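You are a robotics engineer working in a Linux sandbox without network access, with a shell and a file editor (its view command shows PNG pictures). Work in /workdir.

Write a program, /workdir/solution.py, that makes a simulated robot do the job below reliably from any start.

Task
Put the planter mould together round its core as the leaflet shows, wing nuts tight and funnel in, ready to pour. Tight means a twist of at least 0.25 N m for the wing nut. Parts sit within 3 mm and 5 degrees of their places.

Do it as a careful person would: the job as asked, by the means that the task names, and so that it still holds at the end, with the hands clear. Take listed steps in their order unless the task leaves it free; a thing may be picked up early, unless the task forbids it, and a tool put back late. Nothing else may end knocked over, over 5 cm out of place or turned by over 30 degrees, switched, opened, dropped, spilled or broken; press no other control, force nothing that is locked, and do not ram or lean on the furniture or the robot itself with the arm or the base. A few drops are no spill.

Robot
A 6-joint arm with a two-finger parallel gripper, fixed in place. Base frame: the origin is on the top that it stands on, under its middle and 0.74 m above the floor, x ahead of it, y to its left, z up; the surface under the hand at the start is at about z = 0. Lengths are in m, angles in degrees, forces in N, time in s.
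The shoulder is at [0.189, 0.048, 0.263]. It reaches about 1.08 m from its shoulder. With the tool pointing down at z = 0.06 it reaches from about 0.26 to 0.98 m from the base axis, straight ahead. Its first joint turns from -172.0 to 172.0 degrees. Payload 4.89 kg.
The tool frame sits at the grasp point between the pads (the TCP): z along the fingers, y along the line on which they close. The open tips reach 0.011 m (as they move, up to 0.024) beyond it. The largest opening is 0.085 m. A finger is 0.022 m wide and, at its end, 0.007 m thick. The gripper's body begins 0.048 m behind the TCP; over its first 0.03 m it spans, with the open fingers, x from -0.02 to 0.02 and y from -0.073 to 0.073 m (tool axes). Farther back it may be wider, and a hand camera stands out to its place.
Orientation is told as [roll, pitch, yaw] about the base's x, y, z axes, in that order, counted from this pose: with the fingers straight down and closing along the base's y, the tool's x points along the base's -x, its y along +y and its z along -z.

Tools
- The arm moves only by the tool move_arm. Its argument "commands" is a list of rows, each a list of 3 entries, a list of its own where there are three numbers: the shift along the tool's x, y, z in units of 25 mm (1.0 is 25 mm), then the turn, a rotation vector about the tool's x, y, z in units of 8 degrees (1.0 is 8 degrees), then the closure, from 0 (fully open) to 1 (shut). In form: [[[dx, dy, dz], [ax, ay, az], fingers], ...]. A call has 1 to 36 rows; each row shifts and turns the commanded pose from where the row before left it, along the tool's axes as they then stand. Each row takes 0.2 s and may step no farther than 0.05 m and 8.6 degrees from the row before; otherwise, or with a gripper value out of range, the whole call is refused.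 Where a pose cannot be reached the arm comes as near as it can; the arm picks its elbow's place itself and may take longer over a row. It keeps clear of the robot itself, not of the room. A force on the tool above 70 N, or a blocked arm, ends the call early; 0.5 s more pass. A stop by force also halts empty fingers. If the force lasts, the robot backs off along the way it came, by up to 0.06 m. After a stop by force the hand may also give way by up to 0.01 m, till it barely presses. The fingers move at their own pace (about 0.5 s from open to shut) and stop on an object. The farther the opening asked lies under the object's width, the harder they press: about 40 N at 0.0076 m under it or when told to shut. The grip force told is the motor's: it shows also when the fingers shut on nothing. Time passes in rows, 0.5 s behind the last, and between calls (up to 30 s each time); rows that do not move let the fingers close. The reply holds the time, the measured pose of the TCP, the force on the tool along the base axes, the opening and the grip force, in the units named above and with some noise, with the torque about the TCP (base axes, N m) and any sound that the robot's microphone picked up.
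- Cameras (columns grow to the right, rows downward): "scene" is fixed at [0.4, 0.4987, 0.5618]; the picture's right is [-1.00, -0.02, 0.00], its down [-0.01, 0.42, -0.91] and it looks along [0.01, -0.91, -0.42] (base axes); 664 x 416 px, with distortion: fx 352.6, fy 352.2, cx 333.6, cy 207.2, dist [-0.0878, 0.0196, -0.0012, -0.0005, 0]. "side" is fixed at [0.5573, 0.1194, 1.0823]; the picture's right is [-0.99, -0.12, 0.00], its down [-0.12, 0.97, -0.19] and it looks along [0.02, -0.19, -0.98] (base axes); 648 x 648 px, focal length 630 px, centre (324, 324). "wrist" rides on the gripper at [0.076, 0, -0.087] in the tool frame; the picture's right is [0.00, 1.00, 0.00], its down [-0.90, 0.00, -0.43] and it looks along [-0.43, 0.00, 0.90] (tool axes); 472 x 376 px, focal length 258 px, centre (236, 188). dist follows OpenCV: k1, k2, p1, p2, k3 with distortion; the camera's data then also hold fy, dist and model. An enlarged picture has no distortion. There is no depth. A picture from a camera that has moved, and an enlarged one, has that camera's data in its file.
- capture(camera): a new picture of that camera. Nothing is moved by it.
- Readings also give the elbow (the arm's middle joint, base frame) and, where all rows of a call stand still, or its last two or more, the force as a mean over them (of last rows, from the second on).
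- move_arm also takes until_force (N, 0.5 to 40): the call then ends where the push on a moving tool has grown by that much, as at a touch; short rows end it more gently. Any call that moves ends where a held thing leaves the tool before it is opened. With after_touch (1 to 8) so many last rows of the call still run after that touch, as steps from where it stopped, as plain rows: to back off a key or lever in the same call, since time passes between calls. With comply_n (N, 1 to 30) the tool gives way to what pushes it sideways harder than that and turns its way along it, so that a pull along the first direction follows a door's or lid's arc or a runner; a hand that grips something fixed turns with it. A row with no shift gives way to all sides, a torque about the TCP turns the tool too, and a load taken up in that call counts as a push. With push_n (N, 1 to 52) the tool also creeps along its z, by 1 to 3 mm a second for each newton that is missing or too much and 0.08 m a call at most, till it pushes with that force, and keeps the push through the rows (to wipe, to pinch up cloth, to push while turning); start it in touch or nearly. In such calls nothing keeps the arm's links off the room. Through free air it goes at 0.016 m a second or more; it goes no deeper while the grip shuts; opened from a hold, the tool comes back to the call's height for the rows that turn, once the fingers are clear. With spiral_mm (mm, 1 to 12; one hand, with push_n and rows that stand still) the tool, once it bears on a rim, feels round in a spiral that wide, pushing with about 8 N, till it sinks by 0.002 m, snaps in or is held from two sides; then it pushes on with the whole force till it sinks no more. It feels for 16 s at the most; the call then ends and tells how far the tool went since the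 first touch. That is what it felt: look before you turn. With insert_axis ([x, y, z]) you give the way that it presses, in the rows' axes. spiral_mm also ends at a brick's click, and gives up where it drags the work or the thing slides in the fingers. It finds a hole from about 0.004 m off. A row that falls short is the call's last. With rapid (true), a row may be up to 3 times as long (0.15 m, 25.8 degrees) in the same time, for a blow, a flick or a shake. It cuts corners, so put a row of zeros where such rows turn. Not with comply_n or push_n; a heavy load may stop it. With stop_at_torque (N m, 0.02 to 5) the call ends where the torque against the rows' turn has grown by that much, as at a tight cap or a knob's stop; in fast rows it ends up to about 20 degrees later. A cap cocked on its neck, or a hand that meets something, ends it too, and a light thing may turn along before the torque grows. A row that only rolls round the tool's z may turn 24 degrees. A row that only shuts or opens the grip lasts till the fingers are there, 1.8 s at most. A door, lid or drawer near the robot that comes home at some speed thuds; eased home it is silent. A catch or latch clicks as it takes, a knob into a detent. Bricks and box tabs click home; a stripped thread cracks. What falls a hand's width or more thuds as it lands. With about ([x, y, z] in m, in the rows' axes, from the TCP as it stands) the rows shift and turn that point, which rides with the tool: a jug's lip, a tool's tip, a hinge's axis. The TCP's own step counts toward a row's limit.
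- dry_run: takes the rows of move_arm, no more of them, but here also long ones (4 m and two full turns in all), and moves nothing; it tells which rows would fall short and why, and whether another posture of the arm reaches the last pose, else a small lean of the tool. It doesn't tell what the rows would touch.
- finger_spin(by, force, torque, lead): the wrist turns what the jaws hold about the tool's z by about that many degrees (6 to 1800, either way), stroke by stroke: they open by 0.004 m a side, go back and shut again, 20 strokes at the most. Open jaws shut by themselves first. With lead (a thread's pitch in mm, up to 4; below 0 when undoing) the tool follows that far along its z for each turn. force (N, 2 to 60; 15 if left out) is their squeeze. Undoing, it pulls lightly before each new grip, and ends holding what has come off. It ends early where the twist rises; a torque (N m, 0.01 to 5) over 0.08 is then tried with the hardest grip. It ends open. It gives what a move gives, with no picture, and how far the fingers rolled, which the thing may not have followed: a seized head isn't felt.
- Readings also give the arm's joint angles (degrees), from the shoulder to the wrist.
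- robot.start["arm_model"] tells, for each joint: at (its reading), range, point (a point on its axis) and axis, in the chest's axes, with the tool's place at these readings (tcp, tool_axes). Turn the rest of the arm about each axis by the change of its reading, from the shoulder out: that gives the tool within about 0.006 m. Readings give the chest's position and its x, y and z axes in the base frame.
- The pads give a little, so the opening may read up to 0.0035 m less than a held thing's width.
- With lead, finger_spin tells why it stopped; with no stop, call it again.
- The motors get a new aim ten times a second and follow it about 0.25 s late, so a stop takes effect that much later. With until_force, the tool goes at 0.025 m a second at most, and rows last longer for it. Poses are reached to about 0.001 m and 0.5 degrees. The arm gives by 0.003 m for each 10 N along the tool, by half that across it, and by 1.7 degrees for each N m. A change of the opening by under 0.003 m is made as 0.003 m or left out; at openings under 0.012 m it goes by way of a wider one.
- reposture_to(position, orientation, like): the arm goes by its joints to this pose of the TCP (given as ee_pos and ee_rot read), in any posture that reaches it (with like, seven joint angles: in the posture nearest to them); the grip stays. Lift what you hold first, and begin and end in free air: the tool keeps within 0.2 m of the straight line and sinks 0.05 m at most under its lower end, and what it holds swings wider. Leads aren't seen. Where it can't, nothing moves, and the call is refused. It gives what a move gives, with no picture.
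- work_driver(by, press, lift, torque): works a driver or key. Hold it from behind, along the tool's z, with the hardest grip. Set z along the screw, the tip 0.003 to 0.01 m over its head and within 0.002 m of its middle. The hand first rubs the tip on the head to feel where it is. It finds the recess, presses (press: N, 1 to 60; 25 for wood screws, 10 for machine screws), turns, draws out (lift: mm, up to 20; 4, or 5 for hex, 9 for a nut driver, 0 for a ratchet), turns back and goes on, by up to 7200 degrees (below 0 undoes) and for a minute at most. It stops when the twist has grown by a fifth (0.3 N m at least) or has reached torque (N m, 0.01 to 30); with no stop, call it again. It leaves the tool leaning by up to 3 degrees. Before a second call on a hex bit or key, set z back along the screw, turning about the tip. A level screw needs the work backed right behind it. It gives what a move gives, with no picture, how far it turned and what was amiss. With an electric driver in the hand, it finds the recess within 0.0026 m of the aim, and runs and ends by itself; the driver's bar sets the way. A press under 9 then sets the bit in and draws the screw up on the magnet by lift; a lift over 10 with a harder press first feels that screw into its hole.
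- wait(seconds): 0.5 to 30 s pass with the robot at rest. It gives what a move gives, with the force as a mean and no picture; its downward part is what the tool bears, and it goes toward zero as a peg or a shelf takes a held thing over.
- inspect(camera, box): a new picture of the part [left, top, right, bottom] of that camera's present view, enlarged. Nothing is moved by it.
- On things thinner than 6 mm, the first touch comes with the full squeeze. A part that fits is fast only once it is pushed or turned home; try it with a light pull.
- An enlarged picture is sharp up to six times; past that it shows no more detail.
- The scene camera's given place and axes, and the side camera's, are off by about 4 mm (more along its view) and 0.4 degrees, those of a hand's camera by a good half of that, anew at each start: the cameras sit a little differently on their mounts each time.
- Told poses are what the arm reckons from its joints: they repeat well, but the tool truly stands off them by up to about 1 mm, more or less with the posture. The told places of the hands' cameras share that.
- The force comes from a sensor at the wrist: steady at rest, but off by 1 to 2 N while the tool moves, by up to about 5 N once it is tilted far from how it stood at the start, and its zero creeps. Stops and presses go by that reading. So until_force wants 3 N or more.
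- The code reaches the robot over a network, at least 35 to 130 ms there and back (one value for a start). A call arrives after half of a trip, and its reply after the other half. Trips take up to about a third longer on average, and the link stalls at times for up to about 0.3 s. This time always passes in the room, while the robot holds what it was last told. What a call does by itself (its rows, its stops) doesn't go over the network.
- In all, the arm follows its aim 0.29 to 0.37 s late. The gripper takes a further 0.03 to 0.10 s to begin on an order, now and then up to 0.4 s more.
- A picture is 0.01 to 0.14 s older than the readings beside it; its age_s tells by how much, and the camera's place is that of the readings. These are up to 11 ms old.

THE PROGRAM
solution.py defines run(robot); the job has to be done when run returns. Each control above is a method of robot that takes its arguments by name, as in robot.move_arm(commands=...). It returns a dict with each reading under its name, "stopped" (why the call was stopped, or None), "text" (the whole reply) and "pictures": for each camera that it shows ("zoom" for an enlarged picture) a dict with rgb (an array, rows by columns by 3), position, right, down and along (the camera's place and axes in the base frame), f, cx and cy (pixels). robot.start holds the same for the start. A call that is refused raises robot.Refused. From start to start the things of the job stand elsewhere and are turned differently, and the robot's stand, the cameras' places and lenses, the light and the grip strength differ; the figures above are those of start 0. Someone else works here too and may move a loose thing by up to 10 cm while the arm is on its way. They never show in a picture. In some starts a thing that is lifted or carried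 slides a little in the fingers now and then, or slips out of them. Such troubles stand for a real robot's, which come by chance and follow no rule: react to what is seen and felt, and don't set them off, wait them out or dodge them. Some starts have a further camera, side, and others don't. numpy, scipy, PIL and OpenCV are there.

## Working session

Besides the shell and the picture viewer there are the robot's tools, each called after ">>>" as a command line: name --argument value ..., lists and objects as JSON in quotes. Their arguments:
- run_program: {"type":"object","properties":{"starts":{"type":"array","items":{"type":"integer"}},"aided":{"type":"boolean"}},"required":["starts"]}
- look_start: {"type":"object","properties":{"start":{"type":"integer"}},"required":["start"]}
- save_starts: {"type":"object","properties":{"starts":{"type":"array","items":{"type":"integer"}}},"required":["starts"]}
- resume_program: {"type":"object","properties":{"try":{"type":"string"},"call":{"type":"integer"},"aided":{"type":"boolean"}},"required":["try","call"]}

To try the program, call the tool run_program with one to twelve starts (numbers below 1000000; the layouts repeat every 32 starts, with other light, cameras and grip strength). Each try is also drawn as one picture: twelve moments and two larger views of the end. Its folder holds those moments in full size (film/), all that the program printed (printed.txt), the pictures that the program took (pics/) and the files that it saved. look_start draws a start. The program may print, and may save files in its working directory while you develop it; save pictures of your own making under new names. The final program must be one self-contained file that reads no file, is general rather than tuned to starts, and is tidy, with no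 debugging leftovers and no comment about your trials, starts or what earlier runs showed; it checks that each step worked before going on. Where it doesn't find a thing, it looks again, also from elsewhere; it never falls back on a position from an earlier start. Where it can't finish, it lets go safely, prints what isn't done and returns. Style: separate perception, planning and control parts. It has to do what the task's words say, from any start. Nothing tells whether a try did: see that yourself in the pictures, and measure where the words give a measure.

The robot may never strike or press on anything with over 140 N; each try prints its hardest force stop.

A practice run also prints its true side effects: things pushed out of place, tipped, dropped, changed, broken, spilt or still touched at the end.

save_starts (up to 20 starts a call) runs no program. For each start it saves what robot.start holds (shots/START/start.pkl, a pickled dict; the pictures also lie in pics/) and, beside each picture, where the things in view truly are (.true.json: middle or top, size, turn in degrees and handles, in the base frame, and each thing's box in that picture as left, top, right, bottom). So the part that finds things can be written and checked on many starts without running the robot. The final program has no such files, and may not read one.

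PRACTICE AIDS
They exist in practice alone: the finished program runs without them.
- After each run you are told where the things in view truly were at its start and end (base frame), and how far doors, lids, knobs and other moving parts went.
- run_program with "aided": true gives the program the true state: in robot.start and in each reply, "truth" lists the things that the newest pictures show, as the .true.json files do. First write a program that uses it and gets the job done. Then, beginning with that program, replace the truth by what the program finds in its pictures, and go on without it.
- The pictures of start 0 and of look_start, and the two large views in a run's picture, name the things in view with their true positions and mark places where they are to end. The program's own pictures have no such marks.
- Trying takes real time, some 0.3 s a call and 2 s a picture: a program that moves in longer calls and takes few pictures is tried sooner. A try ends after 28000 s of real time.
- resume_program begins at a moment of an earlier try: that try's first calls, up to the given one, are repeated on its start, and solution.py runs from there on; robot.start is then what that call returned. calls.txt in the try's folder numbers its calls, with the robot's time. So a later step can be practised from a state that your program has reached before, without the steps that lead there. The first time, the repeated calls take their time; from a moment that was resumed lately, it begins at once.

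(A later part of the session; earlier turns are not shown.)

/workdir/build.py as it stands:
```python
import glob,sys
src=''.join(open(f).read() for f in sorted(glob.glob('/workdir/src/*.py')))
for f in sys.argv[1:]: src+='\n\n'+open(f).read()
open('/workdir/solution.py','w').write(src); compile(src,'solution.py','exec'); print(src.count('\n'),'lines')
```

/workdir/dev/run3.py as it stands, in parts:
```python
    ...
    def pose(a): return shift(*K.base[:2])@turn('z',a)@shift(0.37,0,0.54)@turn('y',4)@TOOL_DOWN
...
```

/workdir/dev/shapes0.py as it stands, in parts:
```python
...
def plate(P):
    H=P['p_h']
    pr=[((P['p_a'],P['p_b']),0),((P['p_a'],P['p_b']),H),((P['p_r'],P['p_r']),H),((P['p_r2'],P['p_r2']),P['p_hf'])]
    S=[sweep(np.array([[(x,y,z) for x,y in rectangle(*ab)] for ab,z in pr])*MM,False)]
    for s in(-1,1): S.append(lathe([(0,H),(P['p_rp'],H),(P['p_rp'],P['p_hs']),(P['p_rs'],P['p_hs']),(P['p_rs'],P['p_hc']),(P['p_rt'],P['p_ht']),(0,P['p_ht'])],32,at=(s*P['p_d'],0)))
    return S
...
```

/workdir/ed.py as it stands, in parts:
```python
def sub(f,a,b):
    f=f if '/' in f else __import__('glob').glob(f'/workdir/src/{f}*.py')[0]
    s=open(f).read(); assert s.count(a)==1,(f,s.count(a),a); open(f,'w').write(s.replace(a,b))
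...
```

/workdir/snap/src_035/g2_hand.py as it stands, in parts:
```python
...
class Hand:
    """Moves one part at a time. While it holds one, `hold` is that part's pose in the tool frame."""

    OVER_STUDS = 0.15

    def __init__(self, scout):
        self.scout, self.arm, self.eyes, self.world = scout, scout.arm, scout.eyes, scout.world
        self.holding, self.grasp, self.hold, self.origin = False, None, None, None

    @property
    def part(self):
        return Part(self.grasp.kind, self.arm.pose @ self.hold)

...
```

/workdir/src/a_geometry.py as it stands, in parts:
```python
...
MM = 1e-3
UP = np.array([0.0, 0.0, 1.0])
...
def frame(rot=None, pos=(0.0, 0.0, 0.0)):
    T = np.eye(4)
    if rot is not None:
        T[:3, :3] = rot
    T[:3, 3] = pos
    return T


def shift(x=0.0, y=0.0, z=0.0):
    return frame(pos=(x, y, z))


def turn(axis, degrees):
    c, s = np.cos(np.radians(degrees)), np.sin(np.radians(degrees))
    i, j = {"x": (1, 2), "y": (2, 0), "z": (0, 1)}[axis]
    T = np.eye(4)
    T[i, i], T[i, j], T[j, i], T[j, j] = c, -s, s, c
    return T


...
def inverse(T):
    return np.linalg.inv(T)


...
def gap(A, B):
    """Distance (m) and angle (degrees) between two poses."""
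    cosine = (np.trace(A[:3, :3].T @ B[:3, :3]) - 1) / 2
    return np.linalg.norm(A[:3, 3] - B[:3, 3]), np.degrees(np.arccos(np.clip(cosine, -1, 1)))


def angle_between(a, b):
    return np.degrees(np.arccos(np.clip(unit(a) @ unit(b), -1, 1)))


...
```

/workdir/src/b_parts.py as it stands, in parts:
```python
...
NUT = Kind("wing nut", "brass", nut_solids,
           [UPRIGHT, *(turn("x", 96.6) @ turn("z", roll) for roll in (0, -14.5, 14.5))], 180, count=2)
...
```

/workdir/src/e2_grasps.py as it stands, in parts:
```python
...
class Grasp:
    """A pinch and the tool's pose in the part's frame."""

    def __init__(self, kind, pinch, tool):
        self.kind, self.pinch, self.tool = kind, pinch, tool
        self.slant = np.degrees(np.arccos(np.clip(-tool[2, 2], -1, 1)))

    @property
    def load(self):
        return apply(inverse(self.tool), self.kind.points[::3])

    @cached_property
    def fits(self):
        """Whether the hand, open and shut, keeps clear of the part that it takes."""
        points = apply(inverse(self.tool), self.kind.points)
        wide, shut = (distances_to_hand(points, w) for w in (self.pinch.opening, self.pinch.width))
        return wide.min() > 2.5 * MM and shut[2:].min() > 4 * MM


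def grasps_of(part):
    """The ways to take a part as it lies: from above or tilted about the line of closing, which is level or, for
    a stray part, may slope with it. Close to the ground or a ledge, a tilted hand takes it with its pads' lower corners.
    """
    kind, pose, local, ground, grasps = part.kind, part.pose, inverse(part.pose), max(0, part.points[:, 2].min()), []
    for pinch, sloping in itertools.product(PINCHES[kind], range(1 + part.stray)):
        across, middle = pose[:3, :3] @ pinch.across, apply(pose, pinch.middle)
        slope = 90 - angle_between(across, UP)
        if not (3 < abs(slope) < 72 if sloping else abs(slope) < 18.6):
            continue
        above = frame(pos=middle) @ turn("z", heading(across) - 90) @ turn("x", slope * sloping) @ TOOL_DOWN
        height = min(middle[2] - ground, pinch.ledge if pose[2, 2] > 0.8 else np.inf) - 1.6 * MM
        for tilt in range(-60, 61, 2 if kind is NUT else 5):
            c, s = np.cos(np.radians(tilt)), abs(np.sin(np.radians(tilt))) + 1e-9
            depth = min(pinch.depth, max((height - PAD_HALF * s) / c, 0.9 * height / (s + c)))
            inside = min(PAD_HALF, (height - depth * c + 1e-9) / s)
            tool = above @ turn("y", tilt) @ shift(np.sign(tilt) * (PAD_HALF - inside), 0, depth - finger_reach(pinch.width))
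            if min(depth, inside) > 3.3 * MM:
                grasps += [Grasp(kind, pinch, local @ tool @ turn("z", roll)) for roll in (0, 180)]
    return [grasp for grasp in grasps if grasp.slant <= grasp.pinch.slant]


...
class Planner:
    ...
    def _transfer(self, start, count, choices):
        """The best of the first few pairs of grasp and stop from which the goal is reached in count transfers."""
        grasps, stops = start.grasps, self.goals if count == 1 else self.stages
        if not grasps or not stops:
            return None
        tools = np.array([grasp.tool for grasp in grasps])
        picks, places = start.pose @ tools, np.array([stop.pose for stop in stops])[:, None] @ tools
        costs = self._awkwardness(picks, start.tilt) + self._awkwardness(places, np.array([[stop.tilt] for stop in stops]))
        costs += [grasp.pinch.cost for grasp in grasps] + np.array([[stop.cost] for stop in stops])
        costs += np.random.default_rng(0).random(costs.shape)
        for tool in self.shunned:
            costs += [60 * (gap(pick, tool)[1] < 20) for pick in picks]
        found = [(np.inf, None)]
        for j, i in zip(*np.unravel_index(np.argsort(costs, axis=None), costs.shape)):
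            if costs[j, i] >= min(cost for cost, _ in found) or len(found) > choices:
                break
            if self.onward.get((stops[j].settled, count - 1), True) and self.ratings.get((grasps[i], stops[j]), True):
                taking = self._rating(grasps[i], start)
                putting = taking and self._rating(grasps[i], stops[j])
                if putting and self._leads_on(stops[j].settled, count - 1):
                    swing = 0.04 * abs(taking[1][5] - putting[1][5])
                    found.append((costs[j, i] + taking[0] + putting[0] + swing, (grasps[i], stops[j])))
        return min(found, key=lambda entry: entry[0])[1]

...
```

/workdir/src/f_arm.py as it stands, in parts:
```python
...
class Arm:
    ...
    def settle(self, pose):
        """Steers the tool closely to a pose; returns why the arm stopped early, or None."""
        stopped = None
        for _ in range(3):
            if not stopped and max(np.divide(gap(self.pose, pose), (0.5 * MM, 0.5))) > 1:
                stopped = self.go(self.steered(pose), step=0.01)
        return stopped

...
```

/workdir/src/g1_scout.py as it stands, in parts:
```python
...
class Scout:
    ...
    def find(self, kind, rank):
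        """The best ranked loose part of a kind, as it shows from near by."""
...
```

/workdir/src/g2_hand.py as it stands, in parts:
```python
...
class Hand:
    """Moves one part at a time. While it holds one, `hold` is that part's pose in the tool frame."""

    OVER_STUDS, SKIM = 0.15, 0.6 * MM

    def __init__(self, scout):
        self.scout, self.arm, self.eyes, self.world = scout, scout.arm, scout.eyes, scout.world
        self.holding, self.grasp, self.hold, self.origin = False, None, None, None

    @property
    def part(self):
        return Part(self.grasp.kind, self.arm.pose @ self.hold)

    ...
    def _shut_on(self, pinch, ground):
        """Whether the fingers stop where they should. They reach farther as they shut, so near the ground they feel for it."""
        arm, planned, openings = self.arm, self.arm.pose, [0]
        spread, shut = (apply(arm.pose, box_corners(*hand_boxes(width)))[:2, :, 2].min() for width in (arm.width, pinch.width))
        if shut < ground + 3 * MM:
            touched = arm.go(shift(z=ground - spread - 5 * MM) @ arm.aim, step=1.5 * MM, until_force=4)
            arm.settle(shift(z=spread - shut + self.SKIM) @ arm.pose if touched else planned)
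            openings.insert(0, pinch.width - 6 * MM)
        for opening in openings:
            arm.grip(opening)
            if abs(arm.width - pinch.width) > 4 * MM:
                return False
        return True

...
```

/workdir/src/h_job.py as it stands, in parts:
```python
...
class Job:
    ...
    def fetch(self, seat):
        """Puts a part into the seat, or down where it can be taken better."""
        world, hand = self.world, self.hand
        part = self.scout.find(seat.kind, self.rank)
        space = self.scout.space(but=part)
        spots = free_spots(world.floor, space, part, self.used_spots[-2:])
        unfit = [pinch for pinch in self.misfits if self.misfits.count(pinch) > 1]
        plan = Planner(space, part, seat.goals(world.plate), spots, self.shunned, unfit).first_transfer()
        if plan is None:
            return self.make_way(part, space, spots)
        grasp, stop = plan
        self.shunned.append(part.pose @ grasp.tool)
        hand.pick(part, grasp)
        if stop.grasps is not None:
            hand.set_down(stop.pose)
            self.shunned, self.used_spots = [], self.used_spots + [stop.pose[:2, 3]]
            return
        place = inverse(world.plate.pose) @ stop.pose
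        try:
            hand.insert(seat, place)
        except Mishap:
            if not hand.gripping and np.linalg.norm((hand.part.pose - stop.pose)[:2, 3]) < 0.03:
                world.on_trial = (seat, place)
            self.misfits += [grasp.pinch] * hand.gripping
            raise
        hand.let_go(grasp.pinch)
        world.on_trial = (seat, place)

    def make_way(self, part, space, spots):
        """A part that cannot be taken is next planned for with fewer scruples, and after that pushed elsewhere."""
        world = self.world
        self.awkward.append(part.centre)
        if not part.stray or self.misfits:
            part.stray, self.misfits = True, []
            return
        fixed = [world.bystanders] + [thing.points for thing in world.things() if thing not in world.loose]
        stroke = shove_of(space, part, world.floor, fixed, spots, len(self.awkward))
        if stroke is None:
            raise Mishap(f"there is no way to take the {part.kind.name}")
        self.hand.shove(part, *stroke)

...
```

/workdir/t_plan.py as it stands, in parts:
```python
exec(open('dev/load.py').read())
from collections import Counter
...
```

View /workdir/v.png

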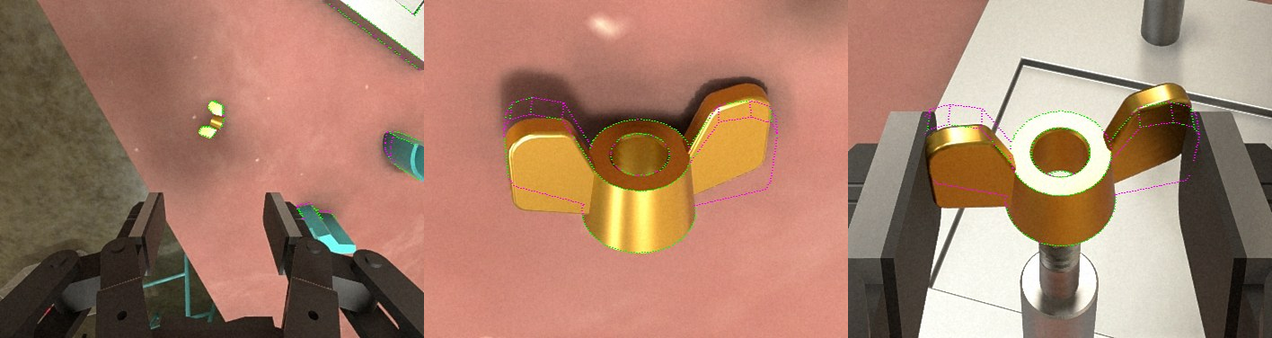

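```bash
cd /workdir && python3 - <<'EOF'
from ed import *
sub('g2',"    OVER_STUDS, SKIM = 0.15, 0.6 * MM\n","    OVER_STUDS = 0.15\n")
sub('g2',"arm.settle(shift(z=spread - shut + self.SKIM) @ arm.pose if touched else planned)","arm.settle(shift(z=spread - shut - 0.2 * MM) @ arm.pose if touched else planned)")
sub('e2','''    """A pinch and the tool's pose in the part's frame."""

    def __init__(self, kind, pinch, tool):
        self.kind, self.pinch, self.tool = kind, pinch, tool
''','''    """A pinch, the tool's pose in the part's frame, and a cost."""

    def __init__(self, kind, pinch, tool, cost):
        self.kind, self.pinch, self.tool, self.cost = kind, pinch, tool, cost
''')
sub('e2','''a tilted hand takes it with its pads' lower corners.
    """''','''a tilted hand takes it with its pads' lower corners.
    The wings of a lying nut offer those little hold, so there a tilt costs more.
    """''')
sub('e2','''            if min(depth, inside) > 3.3 * MM:
                grasps += [Grasp(kind, pinch, local @ tool @ turn("z", roll)) for roll in (0, 180)]''','''            cost = pinch.cost + 1.5 * abs(tilt) * (kind is NUT and abs(pose[2, 2]) < 0.5)
            if min(depth, inside) > 3.3 * MM:
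                grasps += [Grasp(kind, pinch, local @ tool @ turn("z", roll), cost) for roll in (0, 180)]''')
sub('e2',"costs += [grasp.pinch.cost for grasp in grasps]","costs += [grasp.cost for grasp in grasps]")
sub('h','''        part = self.scout.find(seat.kind, self.rank)
''','''        part = self.scout.find(seat.kind, self.rank)
        if part.kind is NUT and self.on_a_stud(part):
            return
''')
sub('h','''    def make_way(self''','''    def on_a_stud(self, nut):
        """Whether a nut has come to sit on a free stud; if so it is put on trial there."""
        world = self.world
        place = inverse(world.plate.pose) @ nut.pose
        for seat in self.open_seats:
            if seat.kind is NUT and gap(place, seat.pose)[0] < 6 * MM and angle_between(place[:3, 2], UP) < 8:
                world.loose.remove(nut)
                world.on_trial = (seat, place)
        return world.on_trial is not None

    def make_way(self''')
EOF
grep -n "^def gap" -A4 src/a_geometry.py; grep -n "Grasp(" src/*.py dev/*.py t_plan.py | cut -c1-120; cat ed.py | head -12
cp o1.txt o1_old.txt; (timeout 560 python3 t_plan.py $(seq 0 2 31) > o1.txt & timeout 560 python3 t_plan.py $(seq 1 2 31) > o2.txt; wait); sort -n o1.txt o2.txt | awk 'NF>2' | tr -d "'" | cut -c1-220; cat o1.txt o2.txt | wc -l
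```

```text
76:def gap(A, B):
77-    """Distance (m) and angle (degrees) between two poses."""
78-    cosine = (np.trace(A[:3, :3].T @ B[:3, :3]) - 1) / 2
79-    return np.linalg.norm(A[:3, 3] - B[:3, 3]), np.degrees(np.arccos(np.clip(cosine, -1, 1)))
80-
src/e2_grasps.py:83:                grasps += [Grasp(kind, pinch, local @ tool @ turn("z", roll), cost) for roll in (0, 
def sub(f,a,b):
    f=f if '/' in f else __import__('glob').glob(f'/workdir/src/{f}*.py')[0]
    s=open(f).read(); assert s.count(a)==1,(f,s.count(a),a); open(f,'w').write(s.replace(a,b))
def between(f,a,b,new):
    f=f if '/' in f else __import__('glob').glob(f'/workdir/src/{f}*.py')[0]
    s=open(f).read(); i=s.index(a); j=s.index(b,i) if b else len(s); open(f,'w').write(s[:i]+new+s[j:])
0 7s side:30>30s 
1 9s side:0>0s 
2 8s side:0>0s 
3 9s side:5>5s 
4 8s side:5>5s 
5 18s wing:slow12 
6 16s wing:slow9 |funn:40>23v 
7 7s side:10>10s |wing:10>87* 
8 7s side:10>10s |wing:6>91*v 
9 6s side:5>5s 
10 7s core:30>30 
11 8s side:5>5s |wing:50>48*v 
12 9s core:35>35 
13 8s core:25>25 
14 7s core:30>30 |wing:4>101* 
17 8s side:15>15s |side:0>0s 
18 14s foot:FAIL([ 186. -194.] q118 sh0 spots0) {table: 16, self0: 3, ok: 19, ik1: 2, ik0: 128, plinth0: 6, hand0: 19, links0: 3, hand1: 2, fing1: 2} {table: 32, hand0: 412, links0: 200, plinth0: 28, ik0: 32, ok: 96}
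19 11s wing:0>97* 
22 6s side:20>20s |funn:25>25 
23 8s side:10>10s |wing:0>97* 
24 6s side:15>15s 
25 18s side:0>0s |wing:slow12 |funn:40>23v 
26 23s wing:slow18 |wing:20>20s 
27 8s wing:0>97* 
30 7s side:5>5s |wing:10>87*v 
31 7s wing:16>81v 
32
```

```bash
cd /workdir && mkdir -p /tmp/old && sed 's#/workdir/src/#/workdir/snap/src_035/#' dev/load.py > /tmp/old/load.py && sed "s#dev/load.py#/tmp/old/load.py#" t_plan.py > /tmp/old/t_plan.py && (timeout 400 python3 /tmp/old/t_plan.py 5 7 8 11 14 18 19 > o1.txt & timeout 400 python3 /tmp/old/t_plan.py 6 23 25 26 27 30 31 > o2.txt; wait); sort -n o1.txt o2.txt | cut -c1-140; grep -n "def locate" -A22 src/c1_pictures.py
```

```text
5 16s wing:slow10 
6 13s wing:slow8 |funn:40>23v 
7 6s side:10>10s |wing:30>67v 
8 6s side:10>10s |wing:8>89*v 
11 8s side:5>5s |wing:50>48*v 
14 7s core:30>30 |wing:4>101* 
18 13s foot:FAIL([ 186. -194.] q118 sh0 spots0) {'table': 16, 'self0': 3, 'ok': 19, 'ik1': 2, 'ik0': 128, 'plinth0': 6, 'hand0': 19, 'links0
19 8s wing:26>71v 
23 7s side:10>10s |wing:0>97* 
25 8s side:0>0s |funn:40>23v 
26 22s wing:slow17 |wing:20>20s 
27 7s wing:28>69v 
30 6s side:5>5s |wing:10>87*v 
31 7s wing:24>73v 
308:def locate(parts, picture, spread, others, about=None):
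309-    """Moves the parts to where a picture shows them, near their believed places; whether it does show them."""
310-    fit = Fit(parts, [picture], spread, others, about)
311-    if fit.score < 0.85:
312-        wider = Fit(parts, [picture], 4 * spread, others, about)
313-        fit = wider if wider.score > fit.score + 0.06 else fit
314-    if fit.score < (0.35 if parts[0].kind is NUT else 0.55):
315-        return False
316-    if parts[0].kind in (FOOT, SIDE) and colour_share(picture, Part(parts[0].kind, fit.poses[0]), others) < 0.3:
317-        return False
318-    for part, pose in zip(parts, fit.poses):
319-        part.pose = pose
320-    return True
```

```bash
cd /workdir && python3 build.py dev/logger.py && mkdir -p snap/src_038 && cp src/* snap/src_038/
```

```text
2579 lines
```

>>> run_program --starts '[1125,1126,1127,1128,1131,1134,1139,1143,1146,1147,1150,1151]'

```text
start 1125: the program ran to its end; ended at 936 s after 566 calls; force stops 0; side effects: none; picture: runs/038_start1125/film.png
truly, at the start (base frame, m): clamping plate middle [0.265, -0.504, 0.066], turned -92.0 degrees; foot piece middle [0.183, -0.264, 0.017], turned -85.0 degrees; core middle [0.25, -0.043, 0.03], turned -71.0 degrees; side piece middle [0.295, -0.706, 0.033], turned 121.0 degrees; side piece middle [0.209, -0.824, 0.033], turned -109.0 degrees; side piece middle [0.126, -0.609, 0.033], turned 152.0 degrees; side piece middle [0.135, -0.769, 0.033], turned 94.0 degrees; collar middle [0.36, -0.287, 0.017], turned 131.0 degrees; clamp bar middle [0.385, -0.5, 0.007], turned -90.0 degrees; sprue funnel middle [0.441, -0.071, 0.024], turned -17.0 degrees; wing nut middle [0.121, -0.387, 0.008], turned -167.0 degrees; wing nut middle [0.418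, -0.637, 0.008], turned -118.0 degrees
truly, at the end (base frame, m): clamping plate middle [0.265, -0.504, 0.066], turned -92.0 degrees; foot piece middle [0.265, -0.504, 0.034], turned -2.0 degrees; core middle [0.265, -0.504, 0.069], turned -119.0 degrees; side piece middle [0.24, -0.526, 0.058], turned 177.0 degrees; side piece middle [0.288, -0.481, 0.058], turned -2.0 degrees; side piece middle [0.242, -0.48, 0.058], turned 89.0 degrees; side piece middle [0.286, -0.529, 0.058], turned -92.0 degrees; collar middle [0.265, -0.505, 0.09], turned 113.0 degrees; clamp bar middle [0.265, -0.504, 0.115], turned -92.0 degrees; sprue funnel middle [0.265, -0.504, 0.132], turned -64.0 degrees; wing nut middle [0.263, -0.584, 0.133], turned 99.0 degrees; wing nut middle [0.268, -0.425, 0.133], turned 41.0 degrees; leaflet middle [0.58, -0.467, 0.133], turned -92.0 degrees
Trying again: the fingers did not close on the side piece as planned.
A wing nut is down and tight at 0.55 N m.
Trying again: the wing nut has slid too far in the fingers.
Trying again: the fingers did not close on the wing nut as planned.
A wing nut is down and tight at 0.69 N m.
The mould is assembled, the wing nuts are tight and the funnel is in.

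start 1126: the program ran to its end; ended at 1205 s after 733 calls; force stops 0; side effects: none; picture: runs/038_start1126/film.png
truly, at the start (base frame, m): clamping plate middle [0.203, -0.567, 0.066], turned -91.0 degrees; foot piece middle [0.159, -0.286, 0.017], turned -51.0 degrees; core middle [0.373, -0.281, 0.03], turned 175.0 degrees; side piece middle [0.509, -0.731, 0.033], turned 19.0 degrees; side piece middle [-0.014, -0.814, 0.033], turned -6.0 degrees; side piece middle [0.224, -0.789, 0.033], turned -108.0 degrees; side piece middle [0.131, -0.84, 0.033], turned -50.0 degrees; collar middle [0.359, -0.375, 0.017], turned 98.0 degrees; clamp bar middle [0.379, -0.821, 0.007], turned -104.0 degrees; sprue funnel middle [0.314, -0.127, 0.017], turned 128.0 degrees; wing nut middle [0.129, -0.765, 0.008], turned 113.0 degrees; wing nut middle [0.048, -0.642, 0.008], turned -164.0 degrees; leaflet middle [0.543, -0.419, 0.133], turned -91.0 degrees; funnel rest middle [0.303, -0.193, 0.012], turned -64.0 degrees
truly, at the end (base frame, m): clamping plate middle [0.203, -0.567, 0.066], turned -91.0 degrees; foot piece middle [0.204, -0.567, 0.034], turned -91.0 degrees; core middle [0.203, -0.567, 0.069], turned 144.0 degrees; side piece middle [0.227, -0.545, 0.058], turned -2.0 degrees; side piece middle [0.226, -0.591, 0.058], turned -91.0 degrees; side piece middle [0.181, -0.542, 0.058], turned 87.0 degrees; side piece middle [0.179, -0.589, 0.058], turned 179.0 degrees; collar middle [0.203, -0.567, 0.09], turned 6.0 degrees; clamp bar middle [0.203, -0.568, 0.115], turned -91.0 degrees; sprue funnel middle [0.203, -0.568, 0.132], turned 80.0 degrees; wing nut middle [0.205, -0.487, 0.133], turned -124.0 degrees; wing nut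 middle [0.202, -0.647, 0.133], turned 87.0 degrees
Trying again: the side piece slipped out of the fingers.
Trying again: the side piece does not sit in its place.
Trying again: stopped on the way: stopped in row 6: the held thing left the tool; the commanded pose is now the measured one.
Trying again: the fingers did not close on the side piece as planned.
Trying again: the fingers did not close on the side piece as planned.
A wing nut is down and tight at 0.54 N m.
Trying again: the wing nut has slid too far in the fingers.
A wing nut is down and tight at 0.50 N m.
The mould is assembled, the wing nuts are tight and the funnel is in.

start 1127: the program ran to its end; ended at 913 s after 545 calls; force stops 0; side effects: none; picture: runs/038_start1127/film.png
truly, at the start (base frame, m): clamping plate middle [0.245, -0.5, 0.066], turned -90.0 degrees; foot piece middle [0.085, -0.379, 0.017], turned 178.0 degrees; core middle [0.289, -0.173, 0.03], turned -16.0 degrees; side piece middle [0.371, -0.661, 0.033], turned -23.0 degrees; side piece middle [0.29, -0.862, 0.033], turned 161.0 degrees; side piece middle [0.123, -0.652, 0.033], turned 24.0 degrees; side piece middle [0.496, -0.842, 0.033], turned -78.0 degrees; collar middle [0.281, -0.291, 0.017], turned -130.0 degrees; clamp bar middle [0.401, -0.503, 0.007], turned -95.0 degrees; sprue funnel middle [0.339, -0.139, 0.017], turned -107.0 degrees; wing nut middle [0.135, -0.763, 0.008], turned -65.0 degrees; wing nut middle [0.201, -0.646, 0.008], turned -7.0 degrees
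truly, at the end (base frame, m): clamping plate middle [0.245, -0.5, 0.066], turned -90.0 degrees; foot piece middle [0.244, -0.5, 0.034], turned -90.0 degrees; core middle [0.244, -0.5, 0.069], turned -32.0 degrees; side piece middle [0.221, -0.524, 0.058], turned 180.0 degrees; side piece middle [0.267, -0.524, 0.058], turned -90.0 degrees; side piece middle [0.221, -0.477, 0.058], turned 90.0 degrees; side piece middle [0.267, -0.476, 0.058], turned 0.0 degrees; collar middle [0.244, -0.5, 0.09], turned 146.0 degrees; clamp bar middle [0.244, -0.5, 0.115], turned -90.0 degrees; sprue funnel middle [0.244, -0.501, 0.132], turned -165.0 degrees; wing nut middle [0.245, -0.42, 0.133], turned 88.0 degrees; wing nut middle [0.245, -0.58, 0.133], turned 104.0 degrees; leaflet middle [0.579, -0.505, 0.133], turned -94.0 degrees
A wing nut is down and tight at 0.52 N m.
Trying again: the wing nut lies otherwise than planned for.
A wing nut is down and tight at 0.54 N m.
The mould is assembled, the wing nuts are tight and the funnel is in.

start 1128: the program ran to its end; ended at 864 s after 531 calls; force stops 0; side effects: none; picture: runs/038_start1128/film.png
truly, at the start (base frame, m): clamping plate middle [0.54, -0.313, 0.066], turned 37.0 degrees; foot piece middle [0.297, -0.232, 0.017], turned 62.0 degrees; core middle [0.407, 0.142, 0.03], turned 162.0 degrees; side piece middle [0.669, -0.46, 0.033], turned -123.0 degrees; side piece middle [0.918, -0.416, 0.033], turned 145.0 degrees; side piece middle [0.765, -0.362, 0.033], turned 51.0 degrees; side piece middle [0.57, -0.597, 0.033], turned 81.0 degrees; collar middle [0.452, -0.143, 0.017], turned -30.0 degrees; clamp bar middle [0.699, -0.22, 0.007], turned -46.0 degrees; sprue funnel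 middle [0.482, -0.012, 0.024], turned 139.0 degrees; wing nut middle [0.708, -0.552, 0.008], turned -89.0 degrees; wing nut middle [0.684, -0.334, 0.008], turned -138.0 degrees; funnel rest middle [0.371, 0.067, 0.012], turned -45.0 degrees; leaflet middle [0.809, -0.05, 0.133], turned -45.0 degrees
truly, at the end (base frame, m): clamping plate middle [0.54, -0.313, 0.066], turned 37.0 degrees; foot piece middle [0.54, -0.313, 0.034], turned 37.0 degrees; core middle [0.54, -0.313, 0.069], turned 107.0 degrees; side piece middle [0.544, -0.281, 0.058], turned 37.0 degrees; side piece middle [0.572, -0.317, 0.058], turned -53.0 degrees; side piece middle [0.508, -0.308, 0.058], turned 127.0 degrees; side piece middle [0.535, -0.345, 0.058], turned -143.0 degrees; collar middle [0.54, -0.314, 0.09], turned 10.0 degrees; clamp bar middle [0.54, -0.313, 0.115], turned -143.0 degrees; sprue funnel middle [0.54, -0.313, 0.132], turned 131.0 degrees; wing nut middle [0.604, -0.265, 0.133], turned 170.0 degrees; wing nut middle [0.476, -0.361, 0.133], turned 137.0 degrees
A wing nut is down and tight at 0.64 N m.
A wing nut is down and tight at 0.69 N m.
The mould is assembled, the wing nuts are tight and the funnel is in.

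start 1131: the program ran to its end; ended at 921 s after 574 calls; force stops 0; side effects: none; picture: runs/038_start1131/film.png
truly, at the start (base frame, m): clamping plate middle [0.543, -0.133, 0.066], turned 106.0 degrees; foot piece middle [0.733, -0.162, 0.017], turned 165.0 degrees; core middle [0.839, -0.137, 0.03], turned -77.0 degrees; side piece middle [0.137, -0.267, 0.033], turned -70.0 degrees; side piece middle [0.193, -0.439, 0.033], turned -87.0 degrees; side piece middle [0.34, -0.24, 0.033], turned -13.0 degrees; side piece middle [0.387, -0.05, 0.033], turned 179.0 degrees; collar middle [0.736, -0.34, 0.017], turned 179.0 degrees; clamp bar middle [0.489, -0.337, 0.007], turned 23.0 degrees; sprue funnel middle [0.953, -0.28, 0.024], turned 14.0 degrees; wing nut middle [0.252, -0.007, 0.008], turned -17.0 degrees; wing nut middle [0.322, -0.375, 0.008], turned -62.0 degrees
truly, at the end (base frame, m): clamping plate middle [0.543, -0.133, 0.066], turned 106.0 degrees; foot piece middle [0.543, -0.133, 0.034], turned -164.0 degrees; core middle [0.543, -0.133, 0.069], turned -93.0 degrees; side piece middle [0.572, -0.149, 0.058], turned -74.0 degrees; side piece middle [0.559, -0.104, 0.058], turned 16.0 degrees; side piece middle [0.527, -0.161, 0.058], turned -164.0 degrees; side piece middle [0.515, -0.116, 0.058], turned 106.0 degrees; collar middle [0.544, -0.134, 0.09], turned -164.0 degrees; clamp bar middle [0.544, -0.133, 0.115], turned 106.0 degrees; sprue funnel middle [0.544, -0.134, 0.132], turned 0.0 degrees; wing nut middle [0.565, -0.21, 0.133], turned 85.0 degrees; wing nut middle [0.521, -0.056, 0.133], turned -52.0 degrees
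Trying again: the wing nut lies otherwise than planned for.
A wing nut is down and tight at 0.71 N m.
Trying again: the fingers did not close on the wing nut as planned.
A wing nut is down and tight at 0.47 N m.
The mould is assembled, the wing nuts are tight and the funnel is in.

start 1134: the program ran to its end; ended at 799 s after 512 calls; force stops 0; side effects: none; picture: runs/038_start1134/film.png
truly, at the start (base frame, m): clamping plate middle [0.491, -0.205, 0.066], turned -4.0 degrees; foot piece middle [0.36, -0.049, 0.017], turned -39.0 degrees; core middle [0.218, -0.037, 0.03], turned 146.0 degrees; side piece middle [0.813, -0.311, 0.033], turned 43.0 degrees; side piece middle [0.601, -0.501, 0.033], turned -137.0 degrees; side piece middle [0.687, -0.29, 0.033], turned 49.0 degrees; side piece middle [0.637, -0.373, 0.033], turned -161.0 degrees; collar middle [0.454, 0.068, 0.017], turned 118.0 degrees; clamp bar middle [0.675, -0.13, 0.007], turned -58.0 degrees; sprue funnel middle [0.426, 0.271, 0.024], turned 143.0 degrees; wing nut middle [0.764, -0.367, 0.008], turned 34.0 degrees; wing nut middle [0.854, -0.102, 0.008], turned -172.0 degrees; leaflet middle [0.673, 0.123, 0.133], turned -43.0 degrees
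truly, at the end (base frame, m): clamping plate middle [0.491, -0.205, 0.066], turned -4.0 degrees; foot piece middle [0.491, -0.205, 0.034], turned -4.0 degrees; core middle [0.492, -0.205, 0.069], turned 136.0 degrees; side piece middle [0.471, -0.18, 0.058], turned 85.0 degrees; side piece middle [0.516, -0.184, 0.058], turned -5.0 degrees; side piece middle [0.466, -0.226, 0.058], turned 175.0 degrees; side piece middle [0.512, -0.23, 0.058], turned -94.0 degrees; collar middle [0.491, -0.205, 0.09], turned 69.0 degrees; clamp bar middle [0.491, -0.205, 0.115], turned -5.0 degrees; sprue funnel middle [0.491, -0.204, 0.132], turned 62.0 degrees; wing nut middle [0.571, -0.211, 0.133], turned 172.0 degrees; wing nut middle [0.411, -0.199, 0.133], turned 101.0 degrees; leaflet middle [0.673, 0.123, 0.133], turned -43.0 degrees
Trying again: the collar lies otherwise than planned for.
A wing nut is down and tight at 0.67 N m.
A wing nut is down and tight at 0.50 N m.
The mould is assembled, the wing nuts are tight and the funnel is in.

start 1139: the program ran to its end; ended at 806 s after 507 calls; force stops 0; side effects: none; picture: runs/038_start1139/film.png
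truly, at the start (base frame, m): clamping plate middle [0.151, -0.382, 0.066], turned -52.0 degrees; foot piece middle [0.235, -0.18, 0.017], turned -90.0 degrees; core middle [0.286, -0.064, 0.03], turned 86.0 degrees; side piece middle [0.299, -0.661, 0.033], turned -55.0 degrees; side piece middle [0.329, -0.555, 0.033], turned 25.0 degrees; side piece middle [0.425, -0.581, 0.033], turned 141.0 degrees; side piece middle [0.508, -0.648, 0.033], turned 121.0 degrees; collar middle [0.382, -0.221, 0.017], turned -75.0 degrees; clamp bar middle [0.331, -0.403, 0.007], turned -86.0 degrees; sprue funnel middle [0.51, -0.078, 0.024], turned 50.0 degrees; wing nut middle [0.35, -0.755, 0.008], turned 57.0 degrees; wing nut middle [0.412, -0.475, 0.008], turned 34.0 degrees; leaflet middle [0.581, -0.371, 0.133], turned -89.0 degrees; funnel rest middle [0.36, -0.065, 0.012], turned -90.0 degrees
truly, at the end (base frame, m): clamping plate middle [0.151, -0.382, 0.066], turned -53.0 degrees; foot piece middle [0.151, -0.382, 0.034], turned -143.0 degrees; core middle [0.151, -0.382, 0.069], turned 60.0 degrees; side piece middle [0.146, -0.414, 0.058], turned -143.0 degrees; side piece middle [0.118, -0.377, 0.058], turned 126.0 degrees; side piece middle [0.183, -0.386, 0.058], turned -53.0 degrees; side piece middle [0.155, -0.35, 0.058], turned 37.0 degrees; collar middle [0.15, -0.383, 0.09], turned -130.0 degrees; clamp bar middle [0.151, -0.382, 0.115], turned -53.0 degrees; sprue funnel middle [0.15, -0.383, 0.132], turned -78.0 degrees; wing nut middle [0.102, -0.318, 0.133], turned 112.0 degrees; wing nut middle [0.199, -0.445, 0.133], turned 170.0 degrees; leaflet middle [0.581, -0.371, 0.133], turned -89.0 degrees
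A wing nut is down and tight at 0.69 N m.
A wing nut is down and tight at 0.57 N m.
The mould is assembled, the wing nuts are tight and the funnel is in.

start 1143: the program ran to its end; ended at 1036 s after 587 calls; force stops 0; side effects: none; picture: runs/038_start1143/film.png
truly, at the start (base frame, m): clamping plate middle [0.246, -0.502, 0.066], turned -92.0 degrees; foot piece middle [0.119, -0.296, 0.017], turned -109.0 degrees; core middle [0.47, -0.183, 0.03], turned -136.0 degrees; side piece middle [0.071, -0.774, 0.033], turned -163.0 degrees; side piece middle [0.365, -0.912, 0.033], turned -64.0 degrees; side piece middle [0.335, -0.714, 0.033], turned -145.0 degrees; side piece middle [0.315, -0.794, 0.033], turned -173.0 degrees; collar middle [0.332, -0.29, 0.017], turned -167.0 degrees; clamp bar middle [0.405, -0.501, 0.007], turned -105.0 degrees; sprue funnel middle [0.394, -0.091, 0.024], turned -99.0 degrees; wing nut middle [0.219, -0.672, 0.008], turned 98.0 degrees; wing nut middle [0.03, -0.648, 0.008], turned 74.0 degrees
truly, at the end (base frame, m): clamping plate middle [0.245, -0.502, 0.066], turned -93.0 degrees; foot piece middle [0.245, -0.501, 0.034], turned -93.0 degrees; core middle [0.244, -0.501, 0.069], turned -171.0 degrees; side piece middle [0.266, -0.525, 0.058], turned -92.0 degrees; side piece middle [0.269, -0.479, 0.058], turned -3.0 degrees; side piece middle [0.222, -0.476, 0.058], turned 87.0 degrees; side piece middle [0.22, -0.522, 0.058], turned 177.0 degrees; collar middle [0.244, -0.501, 0.09], turned 174.0 degrees; clamp bar middle [0.245, -0.502, 0.115], turned -93.0 degrees; sprue funnel middle [0.245, -0.502, 0.132], turned -146.0 degrees; wing nut middle [0.242, -0.582, 0.133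], turned 89.0 degrees; wing nut middle [0.249, -0.422, 0.133], turned 85.0 degrees; leaflet middle [0.581, -0.514, 0.133], turned -90.0 degrees
Trying again: the wing nut does not go into its place.
A wing nut is down and tight at 0.46 N m.
Trying again: the wing nut lies otherwise than planned for.
A wing nut is down and tight at 0.52 N m.
The mould is assembled, the wing nuts are tight and the funnel is in.

start 1146: the program ran to its end; ended at 930 s after 539 calls; force stops 0; side effects: none; picture: runs/038_start1146/film.png
truly, at the start (base frame, m): clamping plate middle [0.178, -0.528, 0.066], turned 15.0 degrees; foot piece middle [0.061, -0.321, 0.017], turned -112.0 degrees; core middle [0.204, -0.2, 0.03], turned -26.0 degrees; side piece middle [0.245, -0.777, 0.033], turned -74.0 degrees; side piece middle [0.409, -0.8, 0.033], turned 104.0 degrees; side piece middle [-0.002, -0.8, 0.033], turned -82.0 degrees; side piece middle [0.161, -0.716, 0.033], turned -160.0 degrees; collar middle [0.223, -0.325, 0.017], turned -113.0 degrees; clamp bar middle [0.365, -0.524, 0.007], turned -100.0 degrees; sprue funnel middle [0.436, -0.25, 0.024], turned 13.0 degrees; wing nut middle [0.383, -0.881, 0.008], turned 96.0 degrees; wing nut middle [0.156, -0.929, 0.008], turned -21.0 degrees
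truly, at the end (base frame, m): clamping plate middle [0.177, -0.528, 0.066], turned 14.0 degrees; foot piece middle [0.178, -0.527, 0.034], turned -76.0 degrees; core middle [0.178, -0.527, 0.069], turned -29.0 degrees; side piece middle [0.15, -0.511, 0.058], turned 104.0 degrees; side piece middle [0.206, -0.544, 0.058], turned -75.0 degrees; side piece middle [0.161, -0.556, 0.058], turned -165.0 degrees; side piece middle [0.195, -0.5, 0.058], turned 15.0 degrees; collar middle [0.178, -0.528, 0.09], turned -98.0 degrees; clamp bar middle [0.177, -0.528, 0.115], turned -166.0 degrees; sprue funnel middle [0.178, -0.529, 0.132], turned 14.0 degrees; wing nut middle [0.255, -0.508, 0.133], turned -168.0 degrees; wing nut middle [0.1, -0.547, 0.133], turned 56.0 degrees; leaflet middle [0.525, -0.536, 0.133], turned -89.0 degrees
A wing nut is down and tight at 0.56 N m.
A wing nut is down and tight at 0.54 N m.
Trying again: the fingers did not close on the funnel as planned.
The mould is assembled, the wing nuts are tight and the funnel is in.

start 1147: the program ran to its end; ended at 937 s after 582 calls; force stops 0; side effects: none; picture: runs/038_start1147/film.png
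truly, at the start (base frame, m): clamping plate middle [0.508, -0.08, 0.066], turned 112.0 degrees; foot piece middle [0.701, -0.235, 0.017], turned 177.0 degrees; core middle [0.92, -0.288, 0.03], turned -4.0 degrees; side piece middle [0.216, -0.471, 0.033], turned 54.0 degrees; side piece middle [0.32, -0.28, 0.033], turned 138.0 degrees; side piece middle [0.211, -0.25, 0.033], turned 94.0 degrees; side piece middle [0.296, -0.377, 0.033], turned -138.0 degrees; collar middle [0.663, -0.354, 0.017], turned 87.0 degrees; clamp bar middle [0.475, -0.334, 0.007], turned -177.0 degrees; sprue funnel middle [0.74, -0.118, 0.024], turned 144.0 degrees; wing nut middle [0.121, -0.392, 0.008], turned -103.0 degrees; wing nut middle [0.187, -0.35, 0.008], turned -9.0 degrees; leaflet middle [0.52, -0.559, 0.133], turned -173.0 degrees; plaster planter middle [0.08, -0.6, 0.026], turned 180.0 degrees; plaster planter middle [-0.01, -0.6, 0.026], turned -165.0 degrees
truly, at the end (base frame, m): clamping plate middle [0.507, -0.081, 0.066], turned 111.0 degrees; foot piece middle [0.508, -0.081, 0.034], turned -159.0 degrees; core middle [0.507, -0.082, 0.069], turned -14.0 degrees; side piece middle [0.52, -0.052, 0.058], turned 22.0 degrees; side piece middle [0.478, -0.068, 0.058], turned 112.0 degrees; side piece middle [0.495, -0.111, 0.058], turned -158.0 degrees; side piece middle [0.537, -0.094, 0.058], turned -69.0 degrees; collar middle [0.507, -0.081, 0.09], turned 92.0 degrees; clamp bar middle [0.507, -0.081, 0.115], turned -68.0 degrees; sprue funnel middle [0.508, -0.082, 0.132], turned 150.0 degrees; wing nut middle [0.478, -0.006, 0.133], turned -79.0 degrees; wing nut middle [0.537, -0.155, 0.133], turned 140.0 degrees
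Trying again: stopped on the way: stopped in row 4: the held thing left the tool; the commanded pose is now the measured one.
Trying again: the wing nut does not go into its place.
A wing nut is down and tight at 0.52 N m.
A wing nut is down and tight at 0.66 N m.
The mould is assembled, the wing nuts are tight and the funnel is in.

start 1150: the program ran to its end; ended at 948 s after 557 calls; force stops 0; side effects: none; picture: runs/038_start1150/film.png
truly, at the start (base frame, m): clamping plate middle [0.182, -0.535, 0.066], turned 11.0 degrees; foot piece middle [0.241, -0.26, 0.017], turned -98.0 degrees; core middle [0.429, -0.174, 0.03], turned 94.0 degrees; side piece middle [0.085, -0.764, 0.033], turned 119.0 degrees; side piece middle [0.398, -0.871, 0.033], turned 31.0 degrees; side piece middle [0.271, -0.849, 0.033], turned 2.0 degrees; side piece middle [0.315, -0.747, 0.033], turned -46.0 degrees; collar middle [0.367, -0.28, 0.017], turned -83.0 degrees; clamp bar middle [0.383, -0.57, 0.007], turned -94.0 degrees; sprue funnel middle [0.106, -0.36, 0.024], turned -87.0 degrees; wing nut middle [0.514, -0.709, 0.008], turned 41.0 degrees; wing nut middle [0.223, -0.732, 0.008], turned 39.0 degrees; leaflet middle [0.543, -0.451, 0.133], turned -90.0 degrees; funnel rest middle [0.36, -0.165, 0.012], turned -90.0 degrees
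truly, at the end (base frame, m): clamping plate middle [0.182, -0.535, 0.066], turned 11.0 degrees; foot piece middle [0.182, -0.536, 0.034], turned -79.0 degrees; core middle [0.182, -0.536, 0.069], turned 117.0 degrees; side piece middle [0.163, -0.562, 0.058], turned -169.0 degrees; side piece middle [0.154, -0.517, 0.058], turned 100.0 degrees; side piece middle [0.2, -0.509, 0.058], turned 11.0 degrees; side piece middle [0.209, -0.554, 0.058], turned -79.0 degrees; collar middle [0.181, -0.536, 0.09], turned -118.0 degrees; clamp bar middle [0.182, -0.536, 0.115], turned -169.0 degrees; sprue funnel middle [0.181, -0.535, 0.132], turned -136.0 degrees; wing nut middle [0.103, -0.55, 0.133], turned 128.0 degrees; wing nut middle [0.261, -0.52, 0.133], turned -159.0 degrees; leaflet middle [0.543, -0.451, 0.133], turned -90.0 degrees; funnel rest middle [0.36, -0.165, 0.012], turned -90.0 degrees
A wing nut is down and tight at 0.63 N m.
A wing nut is down and tight at 0.56 N m.
The mould is assembled, the wing nuts are tight and the funnel is in.

start 1151: the program ran to its end; ended at 912 s after 553 calls; force stops 0; side effects: none; picture: runs/038_start1151/film.png
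truly, at the start (base frame, m): clamping plate middle [0.54, -0.085, 0.066], turned 77.0 degrees; foot piece middle [0.757, -0.164, 0.017], turned 174.0 degrees; core middle [0.951, -0.279, 0.03], turned -6.0 degrees; side piece middle [0.314, -0.432, 0.033], turned 133.0 degrees; side piece middle [0.238, -0.395, 0.033], turned 96.0 degrees; side piece middle [0.336, -0.301, 0.033], turned -5.0 degrees; side piece middle [0.324, -0.212, 0.033], turned -10.0 degrees; collar middle [0.769, -0.333, 0.017], turned -179.0 degrees; clamp bar middle [0.604, -0.284, 0.007], turned 162.0 degrees; sprue funnel middle [0.943, -0.127, 0.024], turned 41.0 degrees; wing nut middle [0.4, -0.35, 0.008], turned -53.0 degrees; wing nut middle [0.243, -0.144, 0.008], turned 23.0 degrees
truly, at the end (base frame, m): clamping plate middle [0.539, -0.085, 0.066], turned 77.0 degrees; foot piece middle [0.538, -0.085, 0.034], turned 167.0 degrees; core middle [0.538, -0.085, 0.069], turned -13.0 degrees; side piece middle [0.555, -0.113, 0.058], turned -103.0 degrees; side piece middle [0.566, -0.067, 0.058], turned -13.0 degrees; side piece middle [0.51, -0.102, 0.058], turned 167.0 degrees; side piece middle [0.52, -0.057, 0.058], turned 77.0 degrees; collar middle [0.538, -0.085, 0.09], turned 172.0 degrees; clamp bar middle [0.539, -0.085, 0.115], turned -103.0 degrees; sprue funnel middle [0.539, -0.085, 0.132], turned 13.0 degrees; wing nut middle [0.521, -0.163, 0.133], turned -171.0 degrees; wing nut middle [0.557, -0.007, 0.133], turned -48.0 degrees
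Trying again: the core is not where it was seen.
Trying again: stopped on the way: stopped in row 14: the held thing left the tool; the commanded pose is now the measured one.
Trying again: the wing nut slipped out of the fingers.
A wing nut is down and tight at 0.56 N m.
A wing nut is down and tight at 0.66 N m.
The mould is assembled, the wing nuts are tight and the funnel is in.
```

```bash
cd /workdir; ALL=2 python3 t_nutstat.py 038 | cut -c1-150; for s in 1125 1143 1147; do echo == $s; grep -n -B14 -E "slid too far|does not go into" runs/038_start$s/log.txt | grep -E "plan|pick|held|lowered|##" | cut -c1-140; done
```

```text
variant  level: {'ok': 13, ' the wing nut has slid too far': 1, ' the fingers did not close on ': 1, ' the wing nut does not go into': 2, 'staged': 1}
   rolled, tilt 0 7 {' the wing nut has slid too far': 1, 'ok': 4, ' the wing nut slipped out of t': 1}
   rolled, tilt 7 17 {' the fingers did not close on ': 1, 'ok': 2}
   rolled, tilt 17 90 {'ok': 3}
roll 15 038_1151 tilt  0 slant  97 w 41.7 spin 17 depth [5.  6.4 2.7 1.7]   the wing nut slipped out of t 
roll  1 038_1134 tilt  0 slant  97 w 42.0 spin -1 depth [-0.3  1.2  0.2  1.6]  low1.4 ok 
roll  0 038_1147 tilt  0 slant  97 w 43.2 spin -2 depth [1.4 7.  8.5 1.7]  low3.7 low3.4 low3.6  the wing nut does not go into 
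roll  1 038_1143 tilt  0 slant  97 w 43.2 spin  2 depth [7.2 1.4 1.5 5.4]  low3.1 low2.0 ok 
roll  0 038_1126 tilt  0 slant  97 w 42.1 spin  0 depth [5.  6.4 4.8 6.1]  low4.0 low2.4 ok 
roll  0 038_1147 tilt  0 slant  97 w 41.9 spin  1 depth [5.4 6.  5.7 5.8]  low2.8 ok 
roll 15 038_1143 tilt  0 slant  97 w 42.8 spin 13 depth [ 1.8  0.2  1.8 10.1]  low2.1 ok 
roll  0 038_1125 tilt  0 slant  96 w 42.0 spin -0 depth [5.3 5.9 5.4 6. ]  low4.2 low3.0 low3.0 ok 
roll  3 038_1143 tilt  0 slant  96 w 43.2 spin  2 depth [8.1 1.3 1.9 6.1]  low3.7 low3.7 low3.6  the wing nut does not go into 
roll  0 038_1134 tilt  2 slant  99 w 42.0 spin -1 depth [6.6 4.9 6.5 4.6]  low2.8 ok 
roll 15 038_1139 tilt  2 slant  99 w 41.6 spin 14 depth [4.3 7.2 1.9 0.3]  low2.5 ok 
roll  1 038_1126 tilt  2 slant  99 w 42.1 spin  0 depth [5.  5.7 4.8 5.4]   the wing nut has slid too far 
roll 17 038_1150 tilt  2 slant  95 w 43.2 spin 12 depth [-0.6  9.6  0.7  0.3]  low3.9 low4.2 low2.4 ok 
roll  1 038_1131 tilt  4 slant  93 w 35.9    the fingers did not close on  
roll  1 038_1146 tilt  4 slant 100 w 42.0 spin  0 depth [5.9 5.7 5.8 5.5]  low1.5 ok 
roll  9 038_1125 tilt  4 slant 101 w 42.0 spin -5 depth [4.3 3.1 5.  6.3]   the wing nut has slid too far 
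roll  0 038_1139 tilt  6 slant 102 w 42.1 spin -1 depth [2.6 4.6 2.9 5. ]  low2.3 ok 
roll 19 038_1127 tilt  6 slant 103 w 42.0 spin 16 depth [ 4.6  7.   1.5 -0.8]  low2.5 ok 
roll  2 038_1127 tilt  8 slant  89 w 43.3 spin -2 depth [ 4.6  6.   7.2 -1.1]  low3.1 low3.8 low2.3 ok 
roll 15 038_1128 tilt  8 slant  89 w 42.8 spin 15 depth [-0.9 -0.5  8.8 -1.6]  low2.5 ok 
roll 15 038_1147 tilt 14 slant  83 w 41.6 spin -15 depth [ 8.2  3.3 -0.6  0.7]  low4.1 low2.0 ok 
roll 16 038_1125 tilt 16 slant  82 w 0.0    the fingers did not close on  
roll  0 038_1151 tilt 18 slant  79 w 42.0 spin -1 depth [4.9 2.5 4.6 1.9]  low1.3 ok 
roll 16 038_1126 tilt 18 slant  80 w 41.7 spin 15 depth [ 7.9  3.7 -1.2  0.5]  low1.2 ok 
roll  3 038_1146 tilt 18 slant 115 w 42.0 spin  3 depth [1.  3.1 0.  1.4]  staged 
roll  0 038_1128 tilt 20 slant  77 w 42.0 spin  0 depth [3.7 1.1 3.8 0.7]  low2.6 ok 
roll 15 038_1146 tilt 22 slant  75 w 41.6 spin -14 depth [-1.  -1.   8.9  2.6]  low2.1 ok 
roll 15 038_1131 tilt 24 slant  73 w 41.6 spin 15 depth [ 8.1  3.8 -1.  -0.3]  low2.7 ok 
roll  1 038_1150 tilt 24 slant  72 w 42.0 spin -0 depth [3.6 1.1 3.8 1.1]  low2.1 ok 
roll  0 038_1131 tilt 50 slant  48 w 43.2 spin -3 depth [ 2.8  0.6 -3.6  3.1]  low1.3 ok 
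== 1125
370- 403   644   74  plan width 42 slant 102 tilt 4>102 final effort 227
371- 405   648   74   fit o114 pick wing 0.78/0.80  [ 0.  -0.1 -0.4 -2.1  1.9  1.4]
378- 415   671   75   fit o115 held wing 0.67/0.71  [ 0.3 -0.4  0.  -0.8  0.5  4.2]
380: 416   671   75 ## Trying again: the wing nut has slid too far in the fingers.
== 1143
268- 287   464   61   lowered 8 [-0.3 -0.8  3.7  0.2 -0.1 -0.3]
270- 290   466   62   fit o102 held wing 0.78/0.78  [ 0.   0.  -0.  -0.1 -0.1 -0.2]
276- 295   472   62   lowered 8 [ 0.1 -0.3  3.6  0.1 -0.3 -0. ]
277: 296   473   62 ## Trying again: the wing nut does not go into its place.
== 1147
277- 299   460   67   fit o113 held wing 0.79/0.79  [-0.  -0.1  0.1  0.3 -0.1 -0.2]
283- 304   466   68   lowered 8 [ 0.3 -0.1  3.4  0.3 -0.3  0.6]
285- 307   468   68   fit o115 held wing 0.78/0.78  [ 0.   0.  -0.  -0.1  0.1 -0. ]
290- 311   473   68   lowered 8 [ 0.1  0.6  3.6 -0.2 -0.   0. ]
291: 312   474   68 ## Trying again: the wing nut does not go into its place.
```

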